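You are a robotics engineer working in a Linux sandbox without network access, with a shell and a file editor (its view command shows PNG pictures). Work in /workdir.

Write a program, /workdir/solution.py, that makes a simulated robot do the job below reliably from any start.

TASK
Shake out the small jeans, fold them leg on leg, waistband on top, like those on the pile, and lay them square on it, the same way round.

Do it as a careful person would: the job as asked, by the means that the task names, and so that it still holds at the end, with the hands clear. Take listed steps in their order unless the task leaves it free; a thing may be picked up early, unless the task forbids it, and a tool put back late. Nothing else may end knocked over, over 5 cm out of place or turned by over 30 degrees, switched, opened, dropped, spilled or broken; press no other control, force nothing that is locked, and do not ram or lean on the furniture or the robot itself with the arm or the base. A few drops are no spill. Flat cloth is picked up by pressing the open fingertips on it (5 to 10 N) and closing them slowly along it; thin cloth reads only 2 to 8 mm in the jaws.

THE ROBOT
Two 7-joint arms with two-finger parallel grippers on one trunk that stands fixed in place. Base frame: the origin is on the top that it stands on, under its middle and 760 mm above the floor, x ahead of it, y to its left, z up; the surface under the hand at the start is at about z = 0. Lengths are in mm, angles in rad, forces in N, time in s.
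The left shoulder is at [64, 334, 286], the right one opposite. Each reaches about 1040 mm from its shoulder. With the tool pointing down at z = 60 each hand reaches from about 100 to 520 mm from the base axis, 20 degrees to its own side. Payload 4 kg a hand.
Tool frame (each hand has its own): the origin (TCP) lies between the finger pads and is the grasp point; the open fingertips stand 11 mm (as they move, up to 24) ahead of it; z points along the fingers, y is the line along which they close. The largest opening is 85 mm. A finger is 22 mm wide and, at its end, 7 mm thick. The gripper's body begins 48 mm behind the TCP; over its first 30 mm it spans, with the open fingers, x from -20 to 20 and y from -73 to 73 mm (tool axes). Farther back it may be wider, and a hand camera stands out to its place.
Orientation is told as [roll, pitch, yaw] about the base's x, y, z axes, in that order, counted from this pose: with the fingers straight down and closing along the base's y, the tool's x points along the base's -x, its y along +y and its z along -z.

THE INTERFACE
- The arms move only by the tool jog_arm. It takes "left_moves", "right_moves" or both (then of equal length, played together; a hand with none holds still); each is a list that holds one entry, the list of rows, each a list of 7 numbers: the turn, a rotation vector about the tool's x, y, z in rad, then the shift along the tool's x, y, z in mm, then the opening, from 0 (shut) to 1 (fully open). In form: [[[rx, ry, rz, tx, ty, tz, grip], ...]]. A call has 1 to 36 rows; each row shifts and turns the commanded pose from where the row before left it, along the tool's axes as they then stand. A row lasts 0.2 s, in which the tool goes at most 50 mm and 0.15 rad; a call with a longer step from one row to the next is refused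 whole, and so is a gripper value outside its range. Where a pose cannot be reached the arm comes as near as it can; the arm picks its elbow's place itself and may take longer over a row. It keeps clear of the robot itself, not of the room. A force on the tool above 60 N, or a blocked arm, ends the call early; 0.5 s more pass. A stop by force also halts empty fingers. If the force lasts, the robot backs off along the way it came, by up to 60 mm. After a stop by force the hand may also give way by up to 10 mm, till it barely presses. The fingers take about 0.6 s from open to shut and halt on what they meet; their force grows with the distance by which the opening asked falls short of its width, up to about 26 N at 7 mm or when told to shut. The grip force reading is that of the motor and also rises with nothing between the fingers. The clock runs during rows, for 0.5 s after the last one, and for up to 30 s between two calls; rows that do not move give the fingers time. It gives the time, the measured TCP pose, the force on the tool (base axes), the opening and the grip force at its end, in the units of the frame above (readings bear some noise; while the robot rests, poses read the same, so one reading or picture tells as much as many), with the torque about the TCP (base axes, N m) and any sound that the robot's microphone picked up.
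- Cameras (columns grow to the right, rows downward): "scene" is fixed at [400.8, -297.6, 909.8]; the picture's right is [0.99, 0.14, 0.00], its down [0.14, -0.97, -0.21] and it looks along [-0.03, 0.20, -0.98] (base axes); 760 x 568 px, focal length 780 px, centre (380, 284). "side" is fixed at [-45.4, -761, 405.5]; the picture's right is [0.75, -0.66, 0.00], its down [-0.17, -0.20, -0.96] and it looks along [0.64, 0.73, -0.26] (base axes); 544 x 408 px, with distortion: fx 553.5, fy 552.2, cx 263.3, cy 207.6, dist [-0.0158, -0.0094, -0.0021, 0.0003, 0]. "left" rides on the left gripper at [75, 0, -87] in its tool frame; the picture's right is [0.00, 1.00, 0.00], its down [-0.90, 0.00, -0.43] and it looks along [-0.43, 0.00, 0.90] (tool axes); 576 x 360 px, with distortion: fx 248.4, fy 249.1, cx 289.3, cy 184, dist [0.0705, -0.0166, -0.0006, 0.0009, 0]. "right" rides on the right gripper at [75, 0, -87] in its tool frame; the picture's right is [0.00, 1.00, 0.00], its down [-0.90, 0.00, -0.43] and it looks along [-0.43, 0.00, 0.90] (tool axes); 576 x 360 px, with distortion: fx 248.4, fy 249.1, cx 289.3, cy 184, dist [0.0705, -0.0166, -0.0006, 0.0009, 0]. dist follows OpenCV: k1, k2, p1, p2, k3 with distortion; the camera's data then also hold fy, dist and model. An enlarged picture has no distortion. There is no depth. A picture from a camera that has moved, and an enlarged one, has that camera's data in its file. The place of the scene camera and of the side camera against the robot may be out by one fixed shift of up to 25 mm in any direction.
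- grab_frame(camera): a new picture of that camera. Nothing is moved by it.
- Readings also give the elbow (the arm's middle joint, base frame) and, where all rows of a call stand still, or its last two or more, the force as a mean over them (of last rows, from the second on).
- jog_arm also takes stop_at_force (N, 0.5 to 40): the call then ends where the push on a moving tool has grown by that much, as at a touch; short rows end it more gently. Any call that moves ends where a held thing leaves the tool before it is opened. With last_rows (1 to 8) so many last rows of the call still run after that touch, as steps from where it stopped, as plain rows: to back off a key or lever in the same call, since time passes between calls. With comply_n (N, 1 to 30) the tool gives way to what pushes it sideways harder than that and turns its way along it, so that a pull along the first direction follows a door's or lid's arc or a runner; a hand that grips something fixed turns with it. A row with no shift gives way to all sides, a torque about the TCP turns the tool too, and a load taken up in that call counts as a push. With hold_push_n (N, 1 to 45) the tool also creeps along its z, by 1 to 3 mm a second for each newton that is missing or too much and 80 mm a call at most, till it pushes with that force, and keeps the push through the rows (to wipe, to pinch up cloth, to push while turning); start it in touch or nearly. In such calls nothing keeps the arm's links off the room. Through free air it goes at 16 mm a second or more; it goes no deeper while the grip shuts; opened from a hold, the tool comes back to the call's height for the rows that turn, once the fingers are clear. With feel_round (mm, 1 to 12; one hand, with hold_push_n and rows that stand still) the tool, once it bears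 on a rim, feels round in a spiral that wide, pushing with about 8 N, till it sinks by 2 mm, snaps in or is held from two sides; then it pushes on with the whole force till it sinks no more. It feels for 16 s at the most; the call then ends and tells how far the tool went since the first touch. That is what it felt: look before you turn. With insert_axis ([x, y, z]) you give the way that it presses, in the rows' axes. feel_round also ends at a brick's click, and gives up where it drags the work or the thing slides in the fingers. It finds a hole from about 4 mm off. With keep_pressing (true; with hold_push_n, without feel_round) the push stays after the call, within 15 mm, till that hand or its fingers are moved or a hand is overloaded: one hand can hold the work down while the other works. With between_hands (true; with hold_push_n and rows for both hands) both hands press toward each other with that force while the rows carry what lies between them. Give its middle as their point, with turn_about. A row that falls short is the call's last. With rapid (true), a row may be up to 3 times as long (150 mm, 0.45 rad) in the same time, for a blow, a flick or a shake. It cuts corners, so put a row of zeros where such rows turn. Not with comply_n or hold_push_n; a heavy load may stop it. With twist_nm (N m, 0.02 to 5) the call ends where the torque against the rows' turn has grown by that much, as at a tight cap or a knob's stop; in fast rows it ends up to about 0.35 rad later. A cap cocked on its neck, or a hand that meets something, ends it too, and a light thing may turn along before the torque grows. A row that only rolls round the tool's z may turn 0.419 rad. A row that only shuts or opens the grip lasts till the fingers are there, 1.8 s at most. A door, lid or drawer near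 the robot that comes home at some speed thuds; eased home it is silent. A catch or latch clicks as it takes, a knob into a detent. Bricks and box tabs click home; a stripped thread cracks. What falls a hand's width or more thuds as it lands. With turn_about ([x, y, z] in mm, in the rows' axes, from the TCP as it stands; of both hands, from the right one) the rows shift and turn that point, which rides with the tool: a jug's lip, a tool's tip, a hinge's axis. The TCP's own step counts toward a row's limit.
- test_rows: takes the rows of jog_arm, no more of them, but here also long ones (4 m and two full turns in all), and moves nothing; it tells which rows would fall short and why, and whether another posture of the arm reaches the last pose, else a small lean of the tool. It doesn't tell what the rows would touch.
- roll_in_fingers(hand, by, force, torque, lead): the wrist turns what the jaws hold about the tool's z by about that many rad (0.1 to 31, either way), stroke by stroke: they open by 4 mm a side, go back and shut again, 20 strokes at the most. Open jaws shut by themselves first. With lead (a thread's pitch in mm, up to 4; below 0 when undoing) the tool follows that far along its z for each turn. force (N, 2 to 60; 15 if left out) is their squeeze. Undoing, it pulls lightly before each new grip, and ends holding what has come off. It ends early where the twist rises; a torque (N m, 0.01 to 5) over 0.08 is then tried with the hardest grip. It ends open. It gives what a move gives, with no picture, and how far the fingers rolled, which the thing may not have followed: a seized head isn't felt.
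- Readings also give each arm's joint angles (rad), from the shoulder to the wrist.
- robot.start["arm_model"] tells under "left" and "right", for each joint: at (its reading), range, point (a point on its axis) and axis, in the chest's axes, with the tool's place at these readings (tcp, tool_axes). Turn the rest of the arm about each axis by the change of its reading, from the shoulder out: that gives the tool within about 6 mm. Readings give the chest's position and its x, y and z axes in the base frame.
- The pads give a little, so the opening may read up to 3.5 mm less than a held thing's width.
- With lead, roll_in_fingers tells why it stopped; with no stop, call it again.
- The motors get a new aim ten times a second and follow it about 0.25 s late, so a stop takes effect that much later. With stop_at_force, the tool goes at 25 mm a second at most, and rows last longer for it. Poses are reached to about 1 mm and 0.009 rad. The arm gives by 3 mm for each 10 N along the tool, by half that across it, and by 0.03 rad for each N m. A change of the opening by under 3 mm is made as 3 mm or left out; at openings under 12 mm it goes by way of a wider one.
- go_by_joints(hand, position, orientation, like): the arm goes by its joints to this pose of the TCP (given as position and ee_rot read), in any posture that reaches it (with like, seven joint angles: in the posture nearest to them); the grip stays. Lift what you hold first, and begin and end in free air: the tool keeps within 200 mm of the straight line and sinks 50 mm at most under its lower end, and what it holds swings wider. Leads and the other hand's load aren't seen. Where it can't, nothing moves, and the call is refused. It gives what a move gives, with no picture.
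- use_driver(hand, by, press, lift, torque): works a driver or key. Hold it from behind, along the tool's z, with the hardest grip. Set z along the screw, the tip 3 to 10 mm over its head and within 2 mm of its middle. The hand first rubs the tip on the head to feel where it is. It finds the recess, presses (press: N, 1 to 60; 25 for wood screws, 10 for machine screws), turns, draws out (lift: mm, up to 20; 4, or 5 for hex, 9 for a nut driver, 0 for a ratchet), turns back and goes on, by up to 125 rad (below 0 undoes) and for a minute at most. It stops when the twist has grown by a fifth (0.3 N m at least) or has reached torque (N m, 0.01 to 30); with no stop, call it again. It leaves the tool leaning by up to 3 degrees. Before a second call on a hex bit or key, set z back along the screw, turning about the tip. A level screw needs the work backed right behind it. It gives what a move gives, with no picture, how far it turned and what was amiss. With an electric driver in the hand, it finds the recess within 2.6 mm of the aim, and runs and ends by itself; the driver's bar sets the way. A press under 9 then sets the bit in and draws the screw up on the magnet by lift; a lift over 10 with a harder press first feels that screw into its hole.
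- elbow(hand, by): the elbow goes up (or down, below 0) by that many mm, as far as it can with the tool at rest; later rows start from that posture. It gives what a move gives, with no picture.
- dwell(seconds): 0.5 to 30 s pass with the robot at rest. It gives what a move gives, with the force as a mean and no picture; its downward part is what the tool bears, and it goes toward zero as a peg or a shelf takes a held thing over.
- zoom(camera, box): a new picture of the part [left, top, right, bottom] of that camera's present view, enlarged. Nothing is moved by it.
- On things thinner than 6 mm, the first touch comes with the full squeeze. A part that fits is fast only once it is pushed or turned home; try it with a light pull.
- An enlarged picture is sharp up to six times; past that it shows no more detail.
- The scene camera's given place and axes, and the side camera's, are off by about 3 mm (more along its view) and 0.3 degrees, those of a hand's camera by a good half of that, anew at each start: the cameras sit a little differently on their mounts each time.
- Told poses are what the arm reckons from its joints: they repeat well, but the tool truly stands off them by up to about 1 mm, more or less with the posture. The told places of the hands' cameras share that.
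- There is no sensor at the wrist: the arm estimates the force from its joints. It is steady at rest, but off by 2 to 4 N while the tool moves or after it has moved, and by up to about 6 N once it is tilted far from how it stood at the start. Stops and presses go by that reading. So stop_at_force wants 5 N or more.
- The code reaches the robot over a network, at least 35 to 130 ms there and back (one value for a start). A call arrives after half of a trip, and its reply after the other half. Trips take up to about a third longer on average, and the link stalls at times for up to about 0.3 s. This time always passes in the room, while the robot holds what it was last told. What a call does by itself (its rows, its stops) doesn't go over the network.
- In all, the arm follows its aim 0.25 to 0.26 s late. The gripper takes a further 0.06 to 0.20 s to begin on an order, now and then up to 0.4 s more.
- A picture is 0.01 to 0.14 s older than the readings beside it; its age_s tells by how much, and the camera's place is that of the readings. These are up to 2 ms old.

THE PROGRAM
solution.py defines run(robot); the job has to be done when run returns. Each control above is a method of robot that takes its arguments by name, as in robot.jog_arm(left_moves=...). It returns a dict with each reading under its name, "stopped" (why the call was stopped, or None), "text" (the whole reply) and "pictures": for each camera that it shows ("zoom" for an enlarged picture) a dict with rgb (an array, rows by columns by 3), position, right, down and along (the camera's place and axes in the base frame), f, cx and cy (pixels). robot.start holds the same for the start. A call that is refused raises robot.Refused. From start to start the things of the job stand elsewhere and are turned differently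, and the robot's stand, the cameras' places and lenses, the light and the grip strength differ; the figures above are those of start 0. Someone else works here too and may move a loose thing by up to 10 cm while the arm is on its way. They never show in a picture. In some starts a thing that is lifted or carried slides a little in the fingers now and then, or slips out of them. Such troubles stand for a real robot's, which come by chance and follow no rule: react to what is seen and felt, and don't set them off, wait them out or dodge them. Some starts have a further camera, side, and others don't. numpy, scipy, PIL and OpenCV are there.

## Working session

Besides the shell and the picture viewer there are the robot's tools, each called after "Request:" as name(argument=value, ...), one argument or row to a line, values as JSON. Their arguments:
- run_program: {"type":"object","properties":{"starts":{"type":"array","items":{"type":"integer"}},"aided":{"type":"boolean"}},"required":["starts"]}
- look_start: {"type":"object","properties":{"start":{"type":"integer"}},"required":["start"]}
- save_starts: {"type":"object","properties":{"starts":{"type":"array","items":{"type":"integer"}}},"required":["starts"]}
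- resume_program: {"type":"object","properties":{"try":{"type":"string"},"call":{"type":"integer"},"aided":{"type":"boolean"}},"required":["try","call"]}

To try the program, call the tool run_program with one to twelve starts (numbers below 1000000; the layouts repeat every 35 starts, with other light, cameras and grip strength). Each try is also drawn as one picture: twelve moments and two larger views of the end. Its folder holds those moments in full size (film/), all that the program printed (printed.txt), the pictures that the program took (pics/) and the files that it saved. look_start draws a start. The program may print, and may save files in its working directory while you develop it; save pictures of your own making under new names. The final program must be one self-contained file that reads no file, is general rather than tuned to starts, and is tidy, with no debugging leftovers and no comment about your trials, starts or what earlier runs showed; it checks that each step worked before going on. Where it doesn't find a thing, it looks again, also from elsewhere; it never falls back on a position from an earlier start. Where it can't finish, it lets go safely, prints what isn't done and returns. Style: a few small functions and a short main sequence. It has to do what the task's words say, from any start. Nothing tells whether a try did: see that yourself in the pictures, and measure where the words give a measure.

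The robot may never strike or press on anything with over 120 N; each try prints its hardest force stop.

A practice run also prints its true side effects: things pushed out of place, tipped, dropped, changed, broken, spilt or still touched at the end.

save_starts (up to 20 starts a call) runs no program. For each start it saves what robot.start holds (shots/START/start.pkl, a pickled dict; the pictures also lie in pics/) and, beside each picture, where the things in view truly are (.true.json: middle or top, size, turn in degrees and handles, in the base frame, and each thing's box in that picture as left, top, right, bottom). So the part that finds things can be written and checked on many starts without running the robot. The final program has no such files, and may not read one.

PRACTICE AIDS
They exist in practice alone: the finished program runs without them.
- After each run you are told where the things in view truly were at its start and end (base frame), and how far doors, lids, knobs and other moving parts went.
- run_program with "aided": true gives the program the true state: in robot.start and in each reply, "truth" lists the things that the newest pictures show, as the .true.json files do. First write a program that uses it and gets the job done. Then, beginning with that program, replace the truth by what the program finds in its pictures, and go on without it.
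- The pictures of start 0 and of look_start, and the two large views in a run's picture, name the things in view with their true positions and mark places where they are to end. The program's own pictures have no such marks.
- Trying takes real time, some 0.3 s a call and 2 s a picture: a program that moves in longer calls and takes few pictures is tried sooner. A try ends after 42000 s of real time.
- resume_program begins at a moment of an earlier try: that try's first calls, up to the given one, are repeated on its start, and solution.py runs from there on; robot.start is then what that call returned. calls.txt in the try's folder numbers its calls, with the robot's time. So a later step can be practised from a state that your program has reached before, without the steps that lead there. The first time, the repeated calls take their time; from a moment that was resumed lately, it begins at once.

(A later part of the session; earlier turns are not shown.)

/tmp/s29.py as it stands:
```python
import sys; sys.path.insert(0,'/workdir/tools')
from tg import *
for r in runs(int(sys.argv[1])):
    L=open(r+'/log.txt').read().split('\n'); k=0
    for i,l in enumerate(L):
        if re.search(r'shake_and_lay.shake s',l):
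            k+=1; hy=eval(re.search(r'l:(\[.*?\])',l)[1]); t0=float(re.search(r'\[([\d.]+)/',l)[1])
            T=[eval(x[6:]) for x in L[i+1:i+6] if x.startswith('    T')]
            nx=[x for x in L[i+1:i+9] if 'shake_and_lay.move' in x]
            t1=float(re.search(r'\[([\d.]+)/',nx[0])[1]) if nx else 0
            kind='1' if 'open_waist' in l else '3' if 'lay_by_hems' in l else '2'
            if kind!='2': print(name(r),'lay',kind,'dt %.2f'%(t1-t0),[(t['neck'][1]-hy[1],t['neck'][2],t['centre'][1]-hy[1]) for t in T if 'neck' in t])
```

Request:
run_program(
  starts=[182,205,196,184,186,188,191,193,195,197,199,207],
  aided=true,
)

```text
start 182: the program ran to its end; ended at 382 s after 177 calls; force stops 0; side effects: none; picture: runs/016_start182/film.png
truly, at the start (base frame, mm): small blue jeans middle [612.0, -302.0, 27.0], its own corners (two of the hem, then the upper outer ends) [[623.0, -457.0, 19.0], [676.0, -357.0, 24.0], [684.0, -229.0, 10.0], [614.0, -323.0, 6.0]], the middle of its top edge [607.0, -260.0, 2.0], 26% lying open; folded small jeans middle [425.0, 164.0, 40.0], turned 91.0 degrees; folded small jeans middle [432.0, 168.0, 13.0], turned 89.0 degrees
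truly, at the end (base frame, mm): small blue jeans middle [422.0, 171.0, 72.0], its own corners (two of the hem, then the upper outer ends) [[472.0, 183.0, 85.0], [516.0, 198.0, 84.0], [312.0, 219.0, 89.0], [346.0, 224.0, 110.0]], the middle of its top edge [316.0, 116.0, 122.0], 19% lying open; folded small jeans middle [425.0, 164.0, 40.0], turned 91.0 degrees; folded small jeans middle [432.0, 168.0, 13.0], turned 89.0 degrees
TIDY OK
time up

start 205: the program ran to its end; ended at 226 s after 92 calls; force stops 0; side effects: none; picture: runs/016_start205/film.png
truly, at the start (base frame, mm): small blue jeans middle [659.0, -317.0, 27.0], its own corners (two of the hem, then the upper outer ends) [[629.0, -470.0, 19.0], [706.0, -387.0, 24.0], [748.0, -265.0, 10.0], [656.0, -339.0, 6.0]], the middle of its top edge [665.0, -276.0, 2.0], 26% lying open; folded small jeans middle [475.0, 114.0, 40.0], turned 91.0 degrees; folded small jeans middle [482.0, 118.0, 13.0], turned 89.0 degrees
truly, at the end (base frame, mm): small blue jeans middle [374.0, -350.0, 9.0], its own corners (two of the hem, then the upper outer ends) [[307.0, -489.0, 15.0], [480.0, -734.0, 23.0], [500.0, -97.0, 15.0], [269.0, -57.0, 23.0]], the middle of its top edge [383.0, -72.0, 2.0], 73% lying open
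Shaking again: the jeans do not lie flat
time up

start 196: the program ran to its end; ended at 178 s after 73 calls; force stops 0; side effects: none; picture: runs/016_start196/film.png
truly, at the start (base frame, mm): small blue jeans middle [454.0, -111.0, 27.0], its own corners (two of the hem, then the upper outer ends) [[493.0, -262.0, 19.0], [527.0, -154.0, 24.0], [512.0, -26.0, 10.0], [460.0, -132.0, 6.0]], the middle of its top edge [442.0, -71.0, 2.0], 26% lying open; folded small jeans middle [275.0, 314.0, 40.0], turned 91.0 degrees; folded small jeans middle [282.0, 318.0, 13.0], turned 89.0 degrees
truly, at the end (base frame, mm): small blue jeans middle [439.0, -288.0, 22.0], its own corners (two of the hem, then the upper outer ends) [[497.0, -210.0, 8.0], [386.0, -131.0, 7.0], [377.0, -308.0, 6.0], [373.0, -305.0, 26.0]], the middle of its top edge [419.0, -377.0, 7.0], 27% lying open; folded small jeans middle [275.0, 314.0, 40.0], turned 91.0 degrees
This attempt failed: the waistband does not lie open
time up

start 184: the program ran to its end; ended at 347 s after 166 calls; force stops 0; side effects: none; picture: runs/016_start184/film.png
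truly, at the start (base frame, mm): small blue jeans middle [507.0, 26.0, 27.0], its own corners (two of the hem, then the upper outer ends) [[492.0, -129.0, 19.0], [561.0, -39.0, 24.0], [591.0, 85.0, 10.0], [506.0, 4.0, 6.0]], the middle of its top edge [510.0, 68.0, 2.0], 26% lying open; folded small jeans middle [325.0, 464.0, 40.0], turned 91.0 degrees; folded small jeans middle [331.0, 468.0, 13.0], turned 89.0 degrees
truly, at the end (base frame, mm): small blue jeans middle [314.0, 475.0, 71.0], its own corners (two of the hem, then the upper outer ends) [[282.0, 460.0, 79.0], [402.0, 509.0, 74.0], [205.0, 530.0, 90.0], [218.0, 503.0, 119.0]], the middle of its top edge [192.0, 406.0, 90.0], 21% lying open; folded small jeans middle [325.0, 464.0, 40.0], turned 91.0 degrees; folded small jeans middle [331.0, 468.0, 13.0], turned 89.0 degrees
TIDY OK
time up

start 186: the program ran to its end; ended at 474 s after 220 calls; force stops 0; side effects: none; picture: runs/016_start186/film.png
truly, at the start (base frame, mm): small blue jeans middle [653.0, -60.0, 27.0], its own corners (two of the hem, then the upper outer ends) [[692.0, -211.0, 19.0], [726.0, -102.0, 24.0], [711.0, 25.0, 10.0], [659.0, -81.0, 6.0]], the middle of its top edge [641.0, -20.0, 2.0], 26% lying open
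truly, at the end (base frame, mm): small blue jeans middle [468.0, 420.0, 72.0], its own corners (two of the hem, then the upper outer ends) [[490.0, 432.0, 82.0], [527.0, 456.0, 75.0], [357.0, 476.0, 89.0], [386.0, 458.0, 122.0]], the middle of its top edge [352.0, 357.0, 110.0], 20% lying open; folded small jeans middle [475.0, 414.0, 40.0], turned 91.0 degrees; folded small jeans middle [481.0, 418.0, 13.0], turned 89.0 degrees
Shaking again: the jeans do not lie flat
Pinching again: the jeans slipped from a hand
TIDY OK
time up

start 188: the program ran to its end; ended at 331 s after 131 calls; force stops 0; side effects: none; picture: runs/016_start188/film.png
truly, at the start (base frame, mm): small blue jeans middle [518.0, -37.0, 27.0], its own corners (two of the hem, then the upper outer ends) [[486.0, -190.0, 19.0], [565.0, -108.0, 24.0], [607.0, 13.0, 10.0], [514.0, -59.0, 6.0]], the middle of its top edge [525.0, 4.0, 2.0], 26% lying open; folded small jeans middle [325.0, 414.0, 40.0], turned 91.0 degrees; folded small jeans middle [332.0, 418.0, 13.0], turned 89.0 degrees
truly, at the end (base frame, mm): small blue jeans middle [398.0, -129.0, 8.0], its own corners (two of the hem, then the upper outer ends) [[253.0, -444.0, 16.0], [495.0, -424.0, 11.0], [552.0, 180.0, 7.0], [322.0, 222.0, 19.0]], the middle of its top edge [433.0, 204.0, 2.0], 87% lying open
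Shaking again: the jeans do not lie flat
Shaking again: the jeans do not lie flat
time up

start 191: the program ran to its end; ended at 228 s after 87 calls; force stops 0; side effects: none; picture: runs/016_start191/film.png
truly, at the start (base frame, mm): small blue jeans middle [479.0, -65.0, 27.0], its own corners (two of the hem, then the upper outer ends) [[483.0, -221.0, 19.0], [541.0, -123.0, 24.0], [555.0, 5.0, 10.0], [481.0, -87.0, 6.0]], the middle of its top edge [477.0, -23.0, 2.0], 26% lying open; folded small jeans middle [275.0, 414.0, 40.0], turned 91.0 degrees; folded small jeans middle [281.0, 418.0, 13.0], turned 89.0 degrees
truly, at the end (base frame, mm): small blue jeans middle [419.0, -91.0, 7.0], its own corners (two of the hem, then the upper outer ends) [[246.0, -431.0, 15.0], [501.0, -405.0, 25.0], [443.0, 179.0, 1.0], [324.0, 264.0, 25.0]], the middle of its top edge [443.0, 263.0, 9.0], 85% lying open
Shaking again: the jeans do not lie flat
time up

start 193: the program ran to its end; ended at 224 s after 89 calls; force stops 0; side effects: none; picture: runs/016_start193/film.png
truly, at the start (base frame, mm): small blue jeans middle [625.0, -13.0, 27.0], its own corners (two of the hem, then the upper outer ends) [[638.0, -169.0, 19.0], [690.0, -67.0, 24.0], [696.0, 61.0, 10.0], [628.0, -35.0, 6.0]], the middle of its top edge [620.0, 28.0, 2.0], 26% lying open; folded small jeans middle [425.0, 464.0, 40.0], turned 91.0 degrees; folded small jeans middle [431.0, 468.0, 13.0], turned 89.0 degrees
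truly, at the end (base frame, mm): small blue jeans middle [411.0, -70.0, 8.0], its own corners (two of the hem, then the upper outer ends) [[241.0, -415.0, 21.0], [482.0, -365.0, 24.0], [559.0, 267.0, 13.0], [311.0, 275.0, 22.0]], the middle of its top edge [432.0, 272.0, 2.0], 88% lying open
Shaking again: the jeans do not lie flat
time up

start 195: the program ran to its end; ended at 335 s after 163 calls; force stops 0; side effects: none; picture: runs/016_start195/film.png
truly, at the start (base frame, mm): small blue jeans middle [533.0, -56.0, 27.0], its own corners (two of the hem, then the upper outer ends) [[560.0, -209.0, 19.0], [603.0, -104.0, 24.0], [598.0, 24.0, 10.0], [538.0, -77.0, 6.0]], the middle of its top edge [525.0, -15.0, 2.0], 26% lying open; folded small jeans middle [325.0, 364.0, 40.0], turned 91.0 degrees; folded small jeans middle [332.0, 368.0, 13.0], turned 89.0 degrees
truly, at the end (base frame, mm): small blue jeans middle [314.0, 367.0, 72.0], its own corners (two of the hem, then the upper outer ends) [[334.0, 375.0, 85.0], [375.0, 389.0, 79.0], [202.0, 411.0, 84.0], [226.0, 419.0, 120.0]], the middle of its top edge [208.0, 303.0, 114.0], 19% lying open; folded small jeans middle [325.0, 364.0, 40.0], turned 91.0 degrees; folded small jeans middle [332.0, 368.0, 13.0], turned 89.0 degrees
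TIDY OK
time up

start 197: the program ran to its end; ended at 195 s after 99 calls; force stops 0; side effects: none; picture: runs/016_start197/film.png
truly, at the start (base frame, mm): small blue jeans middle [453.0, -44.0, 27.0], its own corners (two of the hem, then the upper outer ends) [[468.0, -199.0, 19.0], [519.0, -97.0, 24.0], [523.0, 31.0, 10.0], [456.0, -66.0, 6.0]], the middle of its top edge [447.0, -3.0, 2.0], 26% lying open; folded small jeans middle [275.0, 364.0, 40.0], turned 91.0 degrees; folded small jeans middle [281.0, 368.0, 13.0], turned 89.0 degrees
truly, at the end (base frame, mm): small blue jeans middle [462.0, -172.0, 21.0], its own corners (two of the hem, then the upper outer ends) [[419.0, 27.0, 2.0], [502.0, -20.0, 7.0], [389.0, -362.0, 58.0], [374.0, -194.0, 26.0]], the middle of its top edge [377.0, -245.0, 59.0], 33% lying open; folded small jeans middle [275.0, 364.0, 40.0], turned 91.0 degrees
This attempt failed: the waistband does not lie open
time up

start 199: the program ran to its end; ended at 238 s after 87 calls; force stops 0; side effects: none; picture: runs/016_start199/film.png
truly, at the start (base frame, mm): small blue jeans middle [463.0, -43.0, 27.0], its own corners (two of the hem, then the upper outer ends) [[460.0, -199.0, 19.0], [522.0, -104.0, 24.0], [542.0, 22.0, 10.0], [464.0, -65.0, 6.0]], the middle of its top edge [463.0, -2.0, 2.0], 26% lying open; folded small jeans middle [275.0, 414.0, 40.0], turned 91.0 degrees; folded small jeans middle [281.0, 418.0, 13.0], turned 89.0 degrees
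truly, at the end (base frame, mm): small blue jeans middle [414.0, -113.0, 7.0], its own corners (two of the hem, then the upper outer ends) [[250.0, -466.0, 15.0], [501.0, -396.0, 15.0], [538.0, 236.0, 7.0], [304.0, 225.0, 12.0]], the middle of its top edge [411.0, 233.0, 2.0], 89% lying open
Shaking again: the jeans do not lie flat
time up

start 207: the program ran to its end; ended at 461 s after 209 calls; force stops 0; side effects: none; picture: runs/016_start207/film.png
truly, at the start (base frame, mm): small blue jeans middle [606.0, -66.0, 27.0], its own corners (two of the hem, then the upper outer ends) [[640.0, -219.0, 19.0], [678.0, -111.0, 24.0], [667.0, 16.0, 10.0], [612.0, -87.0, 6.0]], the middle of its top edge [596.0, -26.0, 2.0], 26% lying open; folded small jeans middle [425.0, 364.0, 40.0], turned 91.0 degrees; folded small jeans middle [431.0, 368.0, 13.0], turned 89.0 degrees
truly, at the end (base frame, mm): small blue jeans middle [422.0, 359.0, 72.0], its own corners (two of the hem, then the upper outer ends) [[411.0, 364.0, 80.0], [472.0, 403.0, 81.0], [318.0, 388.0, 107.0], [334.0, 421.0, 108.0]], the middle of its top edge [318.0, 304.0, 121.0], 20% lying open; folded small jeans middle [425.0, 364.0, 40.0], turned 91.0 degrees; folded small jeans middle [431.0, 368.0, 13.0], turned 89.0 degrees
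Shaking again: the jeans do not lie flat
TIDY OK
time up
```

```bash
cd /workdir; for s in 182 205 196 184 186 188 191 193 195 197 199 207; do echo "=== $s"; grep -h 'variant\|flat\|>>>\|strip\|overhang\|rumpled\|left_behind\|pile now\|REFUSED' runs/016_start$s/log.txt | grep -v '^#' | cut -c1-200; done; cat /tmp/s13.py; cat tools/tg.py
```

```text
=== 182
variant 2 {'TAIL': (50,35,False),'HIP': 125,'NUDGE': 'left'}
   flat 715.5 262.0 [268.2,311.4,330.4,280.6,256.2,241.0,224.0] 88.0
   flat 715.6 262.0 [268.2,311.4,330.2,280.6,255.4,241.0,224.8] 88.0
   strip 181.1 724.4 [[-70.3,-88.8,-101.5,-107.9,-108.5,-101.1,-91.6,-80.2,-72.7,-69.2,-63.8],[57.9,65.3,68.8,66.2,63.7,61.2,58.6,54.1,55.5,55.0,54.4]]
   = find_strip (([340.76,52.25]),([323.10,-671.96]))
   = left_behind np.False_
   overhang [-0.0,-1.0] -16.0
   overhang [-0.0,-1.0] -16.0
   overhang [1.0,0.0] 2.0
   overhang [0.0,1.0] 2.0
   overhang [-1.0,-0.0] 0.0
   = rumpled np.float32(0.25)
>>> TIDY OK
   overhang [0.0,1.0] 2.0
   overhang [-0.0,-1.0] -14.0
   overhang [1.0,0.0] 2.0
   overhang [0.0,1.0] 2.0
   overhang [-1.0,-0.0] 0.0
>>> time up
=== 205
variant 6 {'TAIL': (50,35,False),'HIP': 125,'NUDGE': 'right'}
   flat 684.8 245.3 [266.0,355.0,344.4,145.0,136.8,123.2,104.6] 80.0
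>>> Shaking again: the jeans do not lie flat
>>> time up
=== 196
variant 0 {'TAIL': (50,35,False),'HIP': 85,'NUDGE': 'right'}
>>> This attempt failed: the waistband does not lie open
>>> time up
=== 184
variant 1 {'TAIL': (44,12,True),'HIP': 85,'NUDGE': 'far'}
   flat 690.0 246.0 [264.4,323.6,362.0,285.2,264.8,248.8,215.8] 90.0
   flat 690.0 248.0 [264.8,323.6,361.6,284.6,265.4,250.6,215.6] 90.0
   strip 185.7 692.2 [[-69.7,-87.7,-93.9,-110.5,-90.5,-80.6,-94.8,-94.3,-91.0,-82.3,-73.0],[63.4,65.3,71.2,75.1,70.7,62.9,66.0,60.7,58.3,56.4,54.4]]
   = find_strip (([333.30,270.46]),([265.20,-418.39]))
   = left_behind np.False_
   overhang [-0.0,-1.0] -10.0
   overhang [-0.0,-1.0] -12.0
   overhang [1.0,0.0] 2.0
   overhang [0.0,1.0] 6.0
   overhang [-1.0,-0.0] 8.0
   = rumpled np.float32(0.30)
>>> TIDY OK
   overhang [1.0,0.0] 4.0
   overhang [-0.0,-1.0] -10.0
   overhang [1.0,0.0] 2.0
   overhang [0.0,1.0] 6.0
   overhang [-1.0,-0.0] 8.0
>>> time up
=== 186
variant 10 {'TAIL': (50,35,False),'HIP': 125,'NUDGE': 'far'}
   flat 707.9 252.0 [271.4,334.6,363.2,285.2,258.8,246.2,176.6] 88.0
>>> Shaking again: the jeans do not lie flat
   flat 708.6 262.2 [274.4,325.4,348.4,286.8,261.0,250.4,213.0] 88.0
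   flat 704.0 260.1 [275.6,325.8,348.4,287.4,260.4,252.0,216.4] 90.0
>>> Pinching again: the jeans slipped from a hand
   flat 714.4 260.5 [273.6,317.8,344.6,288.6,259.0,248.0,210.8] 86.0
   strip 189.1 707.0 [[-71.1,-88.7,-98.6,-111.7,-109.7,-101.1,-94.5,-86.0,-83.4,-76.9,-72.4],[63.4,67.9,74.4,71.0,67.2,63.9,60.0,54.8,57.5,60.0,54.6]]
   = find_strip (([342.60,272.64]),([289.34,-432.33]))
   = left_behind np.False_
   overhang [-0.0,-1.0] -8.0
   overhang [-0.0,-1.0] -8.0
   overhang [1.0,0.0] 4.0
   overhang [0.0,1.0] 2.0
   overhang [-1.0,-0.0] 2.0
   = rumpled np.float32(0.25)
>>> TIDY OK
   overhang [1.0,0.0] 4.0
   overhang [-0.0,-1.0] -8.0
   overhang [1.0,0.0] 4.0
   overhang [0.0,1.0] 2.0
   overhang [-1.0,-0.0] 2.0
>>> time up
=== 188
variant 3 {'TAIL': (44,12,True),'HIP': 125,'NUDGE': 'right'}
   flat 703.6 262.8 [287.8,346.0,368.8,272.2,252.0,223.2,172.2] 80.0
>>> Shaking again: the jeans do not lie flat
   flat 668.0 243.0 [270.2,336.0,364.4,275.8,258.6,235.0,186.0] 82.0
>>> Shaking again: the jeans do not lie flat
>>> time up
=== 191
variant 7 {'TAIL': (44,12,True),'HIP': 125,'NUDGE': 'far'}
   flat 708.7 154.2 [192.2,263.8,315.8,279.6,254.4,240.4,211.2] 86.0
>>> Shaking again: the jeans do not lie flat
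>>> time up
=== 193
variant 8 {'TAIL': (50,35,False),'HIP': 85,'NUDGE': 'left'}
   flat 694.6 256.1 [266.2,323.6,359.4,259.4,233.6,246.4,205.2] 88.0
>>> Shaking again: the jeans do not lie flat
>>> time up
=== 195
variant 9 {'TAIL': (44,12,True),'HIP': 85,'NUDGE': 'right'}
   flat 708.8 262.0 [274.4,328.8,353.6,281.8,260.6,242.6,210.2] 88.0
   flat 709.9 260.1 [274.8,328.2,353.0,282.4,259.8,242.6,211.8] 88.0
   strip 192.6 710.3 [[-71.6,-87.4,-101.5,-105.4,-109.8,-97.8,-83.7,-79.7,-73.7,-67.7,-65.7],[63.1,73.1,77.1,72.7,64.9,63.0,64.9,61.0,58.5,55.1,50.6]]
   = find_strip (([342.67,228.35]),([295.27,-480.36]))
   = left_behind np.False_
   overhang [-0.0,-1.0] -4.0
   overhang [-0.0,-1.0] -4.0
   overhang [1.0,0.0] 2.0
   overhang [0.0,1.0] 0.0
   overhang [-1.0,-0.0] 8.0
   = rumpled np.float32(0.14)
>>> TIDY OK
   overhang [-0.0,-1.0] -4.0
   overhang [-0.0,-1.0] -4.0
   overhang [1.0,0.0] 2.0
   overhang [0.0,1.0] 2.0
   overhang [-1.0,-0.0] 6.0
>>> time up
=== 197
variant 4 {'TAIL': (50,35,False),'HIP': 85,'NUDGE': 'far'}
>>> This attempt failed: the waistband does not lie open
>>> time up
=== 199
variant 5 {'TAIL': (44,12,True),'HIP': 85,'NUDGE': 'left'}
   flat 696.1 250.3 [270.4,337.0,364.6,288.6,257.4,227.2,204.8] 92.0
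>>> Shaking again: the jeans do not lie flat
>>> time up
=== 207
variant 11 {'TAIL': (44,12,True),'HIP': 125,'NUDGE': 'left'}
   flat 689.4 252.3 [269.8,329.0,357.6,273.8,254.2,241.0,164.8] 88.0
>>> Shaking again: the jeans do not lie flat
   flat 689.0 258.1 [274.0,327.8,360.4,279.8,252.8,239.6,189.4] 90.0
   flat 697.0 254.2 [271.8,327.4,359.0,280.2,254.8,239.2,186.4] 88.0
   strip 191.0 700.2 [[-72.3,-85.4,-96.1,-101.3,-105.1,-94.2,-89.2,-82.0,-77.0,-74.0,-69.0],[65.1,76.1,80.8,73.9,74.7,70.0,70.3,67.6,64.8,59.2,51.8]]
   = find_strip (([358.22,196.37]),([276.83,-499.06]))
   = left_behind np.False_
   overhang [-0.0,-1.0] -3.2
   overhang [-0.0,-1.0] -3.2
   overhang [1.0,0.0] 2.0
   overhang [0.0,1.0] 1.8
   overhang [-1.0,-0.0] -0.5
   = rumpled np.float32(0.18)
>>> TIDY OK
   overhang [0.0,1.0] 3.7
   overhang [-0.0,-1.0] -3.2
   overhang [1.0,0.0] 2.0
   overhang [0.0,1.0] 3.7
   overhang [-1.0,-0.0] -0.6
>>> time up
import sys; sys.path.insert(0,'/workdir/tools')
from tg import *
N=int(sys.argv[1]); want=sys.argv[2:]; ims=[];lab=[]
for r in runs(N):
    if want and r.split('start')[-1] not in want: continue
    for pat in ('find_waist','find_hems',' shake_out'):
        s=scans(r,pat if pat[0]!=' ' else ' shake_out(?=.scan)')
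        ims.append(s[0][30:] if s else np.zeros((288,445,3),np.uint8)); lab.append(name(r)+' '+pat)
sheet(ims[:18],'/workdir/viz/a.png',3,500,lab[:18])
if ims[18:]: sheet(ims[18:],'/workdir/viz/b.png',3,500,lab[18:])
import sys,re,glob; sys.path.insert(0,'/workdir/tools')
from lib import *; from sheet import sheet
def runs(n): return sorted(glob.glob(f'/workdir/runs/{n:03d}_start*'),key=lambda r:int(r.split('start')[-1]))
def name(r): return r.split('start')[-1]+' v'+open(r+'/log.txt').readline().split()[1]
def pics(run,cam,pat):
    allc=[l.strip() for l in open(run+'/log.txt') if re.match(rf'#\d+ pic {cam} ',l)]
    fs=[f for f in sorted(glob.glob(f'{run}/pics/*_{cam}.png')) if not f.endswith(f'000_{cam}.png')]
    return [f for l,f in zip(allc,fs) if re.search(pat,l)]
def pile_of(run):
    l=[l for l in open(run+'/log.txt') if '= pile_in Pile' in l][1]
    return np.array(eval(re.search(r'centre=\((\[.*?\])',l)[1]))
def both(a,b,box,res=1.6,z=5):
    A,B=load(a),load(b); oa,ob=ortho(A,*box,res,z),ortho(B,*box,res,z)
    m=int((box[3]-(A['position'][1]+B['position'][1])/2)/res); oa[:,m:]=ob[:,m:]
    return bright(oa[...,::-1])
def bright(o):
    o=o.astype(float); b=o[...,0][o[...,0]>o[...,2]+10]
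    k=170/np.percentile(b,70) if len(b)>100 else 1
    return np.clip(o*k,0,255).astype(np.uint8).copy()
def scans(r,pat,res=2.2):
    c=pile_of(r); return [both(a,b,(50,750,c[1]-960,c[1]+20),res) for a,b in zip(pics(r,'left',pat+'.*scan'),pics(r,'right',pat+'.*scan'))]
def stage(n,pat,cols=4,w=470,out='viz/a.png'):
    ims=[];lab=[]
    for r in runs(n):
        for k,o in enumerate(scans(r,pat)): ims.append(o); lab.append(name(r)+f' #{k}')
    sheet(ims,'/workdir/'+out,cols,w,lab)
if __name__=='__main__': stage(int(sys.argv[1]),sys.argv[2],int(sys.argv[3]) if len(sys.argv)>3 else 4,int(sys.argv[4]) if len(sys.argv)>4 else 470)
```

```bash
cd /workdir; python3 /tmp/s13.py 16; python3 /tmp/s29.py 16 | head -60; cat /tmp/s5.py
```

```text
182 v2 lay 1 dt -108.30 [(-69, 67, -66)]
182 v2 lay 3 dt -225.80 [(58, 72, 35)]
184 v1 lay 1 dt -86.50 [(-71, 68, -64)]
184 v1 lay 3 dt -209.00 [(-39, 32, -21)]
186 v10 lay 1 dt -76.40 [(-52, 51, -52)]
186 v10 lay 3 dt -193.20 [(-23, 27, -13)]
186 v10 lay 3 dt -308.90 [(79, 55, 4)]
188 v3 lay 1 dt -72.40 [(-38, 57, -45)]
188 v3 lay 3 dt -186.40 [(-33, 29, -9)]
188 v3 lay 3 dt -305.20 [(-57, 47, -25)]
191 v7 lay 1 dt -97.80 [(-72, 64, -62)]
191 v7 lay 3 dt -202.80 [(50, 48, 10)]
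193 v8 lay 1 dt -85.80 [(-73, 53, -58)]
193 v8 lay 3 dt -198.50 [(-52, 26, -12)]
195 v9 lay 1 dt -93.90 [(-35, 56, -45)]
195 v9 lay 3 dt -199.60 [(76, 55, 2)]
196 v0 lay 1 dt -100.20 [(-104, 276, -84)]
197 v4 lay 1 dt -88.90 [(-99, 66, -70)]
199 v5 lay 1 dt -92.30 [(-50, 72, -59)]
199 v5 lay 3 dt -210.00 [(-45, 31, -19)]
205 v6 lay 1 dt -84.20 [(-67, 56, -59)]
205 v6 lay 3 dt -189.10 [(-29, 109, -6)]
207 v11 lay 1 dt -83.50 [(-88, 62, -68)]
207 v11 lay 3 dt -194.30 [(-37, 26, -17)]
207 v11 lay 3 dt -314.30 [(42, 55, -6)]
import sys; sys.path.insert(0,'/workdir/tools')
from tg import *
N=int(sys.argv[1]); rows=[]
def top(f,c,z,res=1.,R=(190,160)):
    o=bright(ortho(load(f),c[0]-R[0],c[0]+R[0],c[1]-R[1],c[1]+R[1],res,z)[...,::-1])
    P=lambda x,y:(int((R[1]-y)/res),int((R[0]-x)/res))
    cv2.rectangle(o,P(132,99.5),P(-132,-99.5),(0,255,255),1); return o
def crop(f,c,R=190,z=80):
    p=load(f); A=np.array([p['right'],p['down'],p['along']]); l=A@(np.array([c[0],c[1],z])-p['position'])
    if l[2]<0: return np.zeros((380,380,3),np.uint8)
    u,v,r=p['cx']+p['f']*l[0]/l[2],p['cy']+p['f']*l[1]/l[2],p['f']*R/l[2]
    M=np.array([[190/r,0,190-u*190/r],[0,190/r,190-v*190/r]]); return bright(cv2.warpAffine(cv2.imread(f),M,(380,380),flags=cv2.INTER_CUBIC))
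for r in runs(N):
    f=pics(r,'left','inspect')
    if not f: continue
    c=pile_of(r); ims=[top(f[0],c,85),top(f[1],c,85)]
    for cam,pat,k in (('right','hems$',0),('right','pat$',0),('side','pat$',0),('side','pre .*inspect',0)):
        g=pics(r,cam,pat); ims.append(crop(g[k],c) if g else np.zeros((380,380,3),np.uint8))
    row=np.hstack(ims); cv2.putText(row,name(r),(4,16),0,.55,(0,255,255),1); rows.append(row)
cv2.imwrite('/workdir/viz/a.png',np.vstack(rows[:4]))
if rows[4:]: cv2.imwrite('/workdir/viz/b.png',np.vstack(rows[4:8]))
if rows[8:]: cv2.imwrite('/workdir/viz/c.png',np.vstack(rows[8:]))
```

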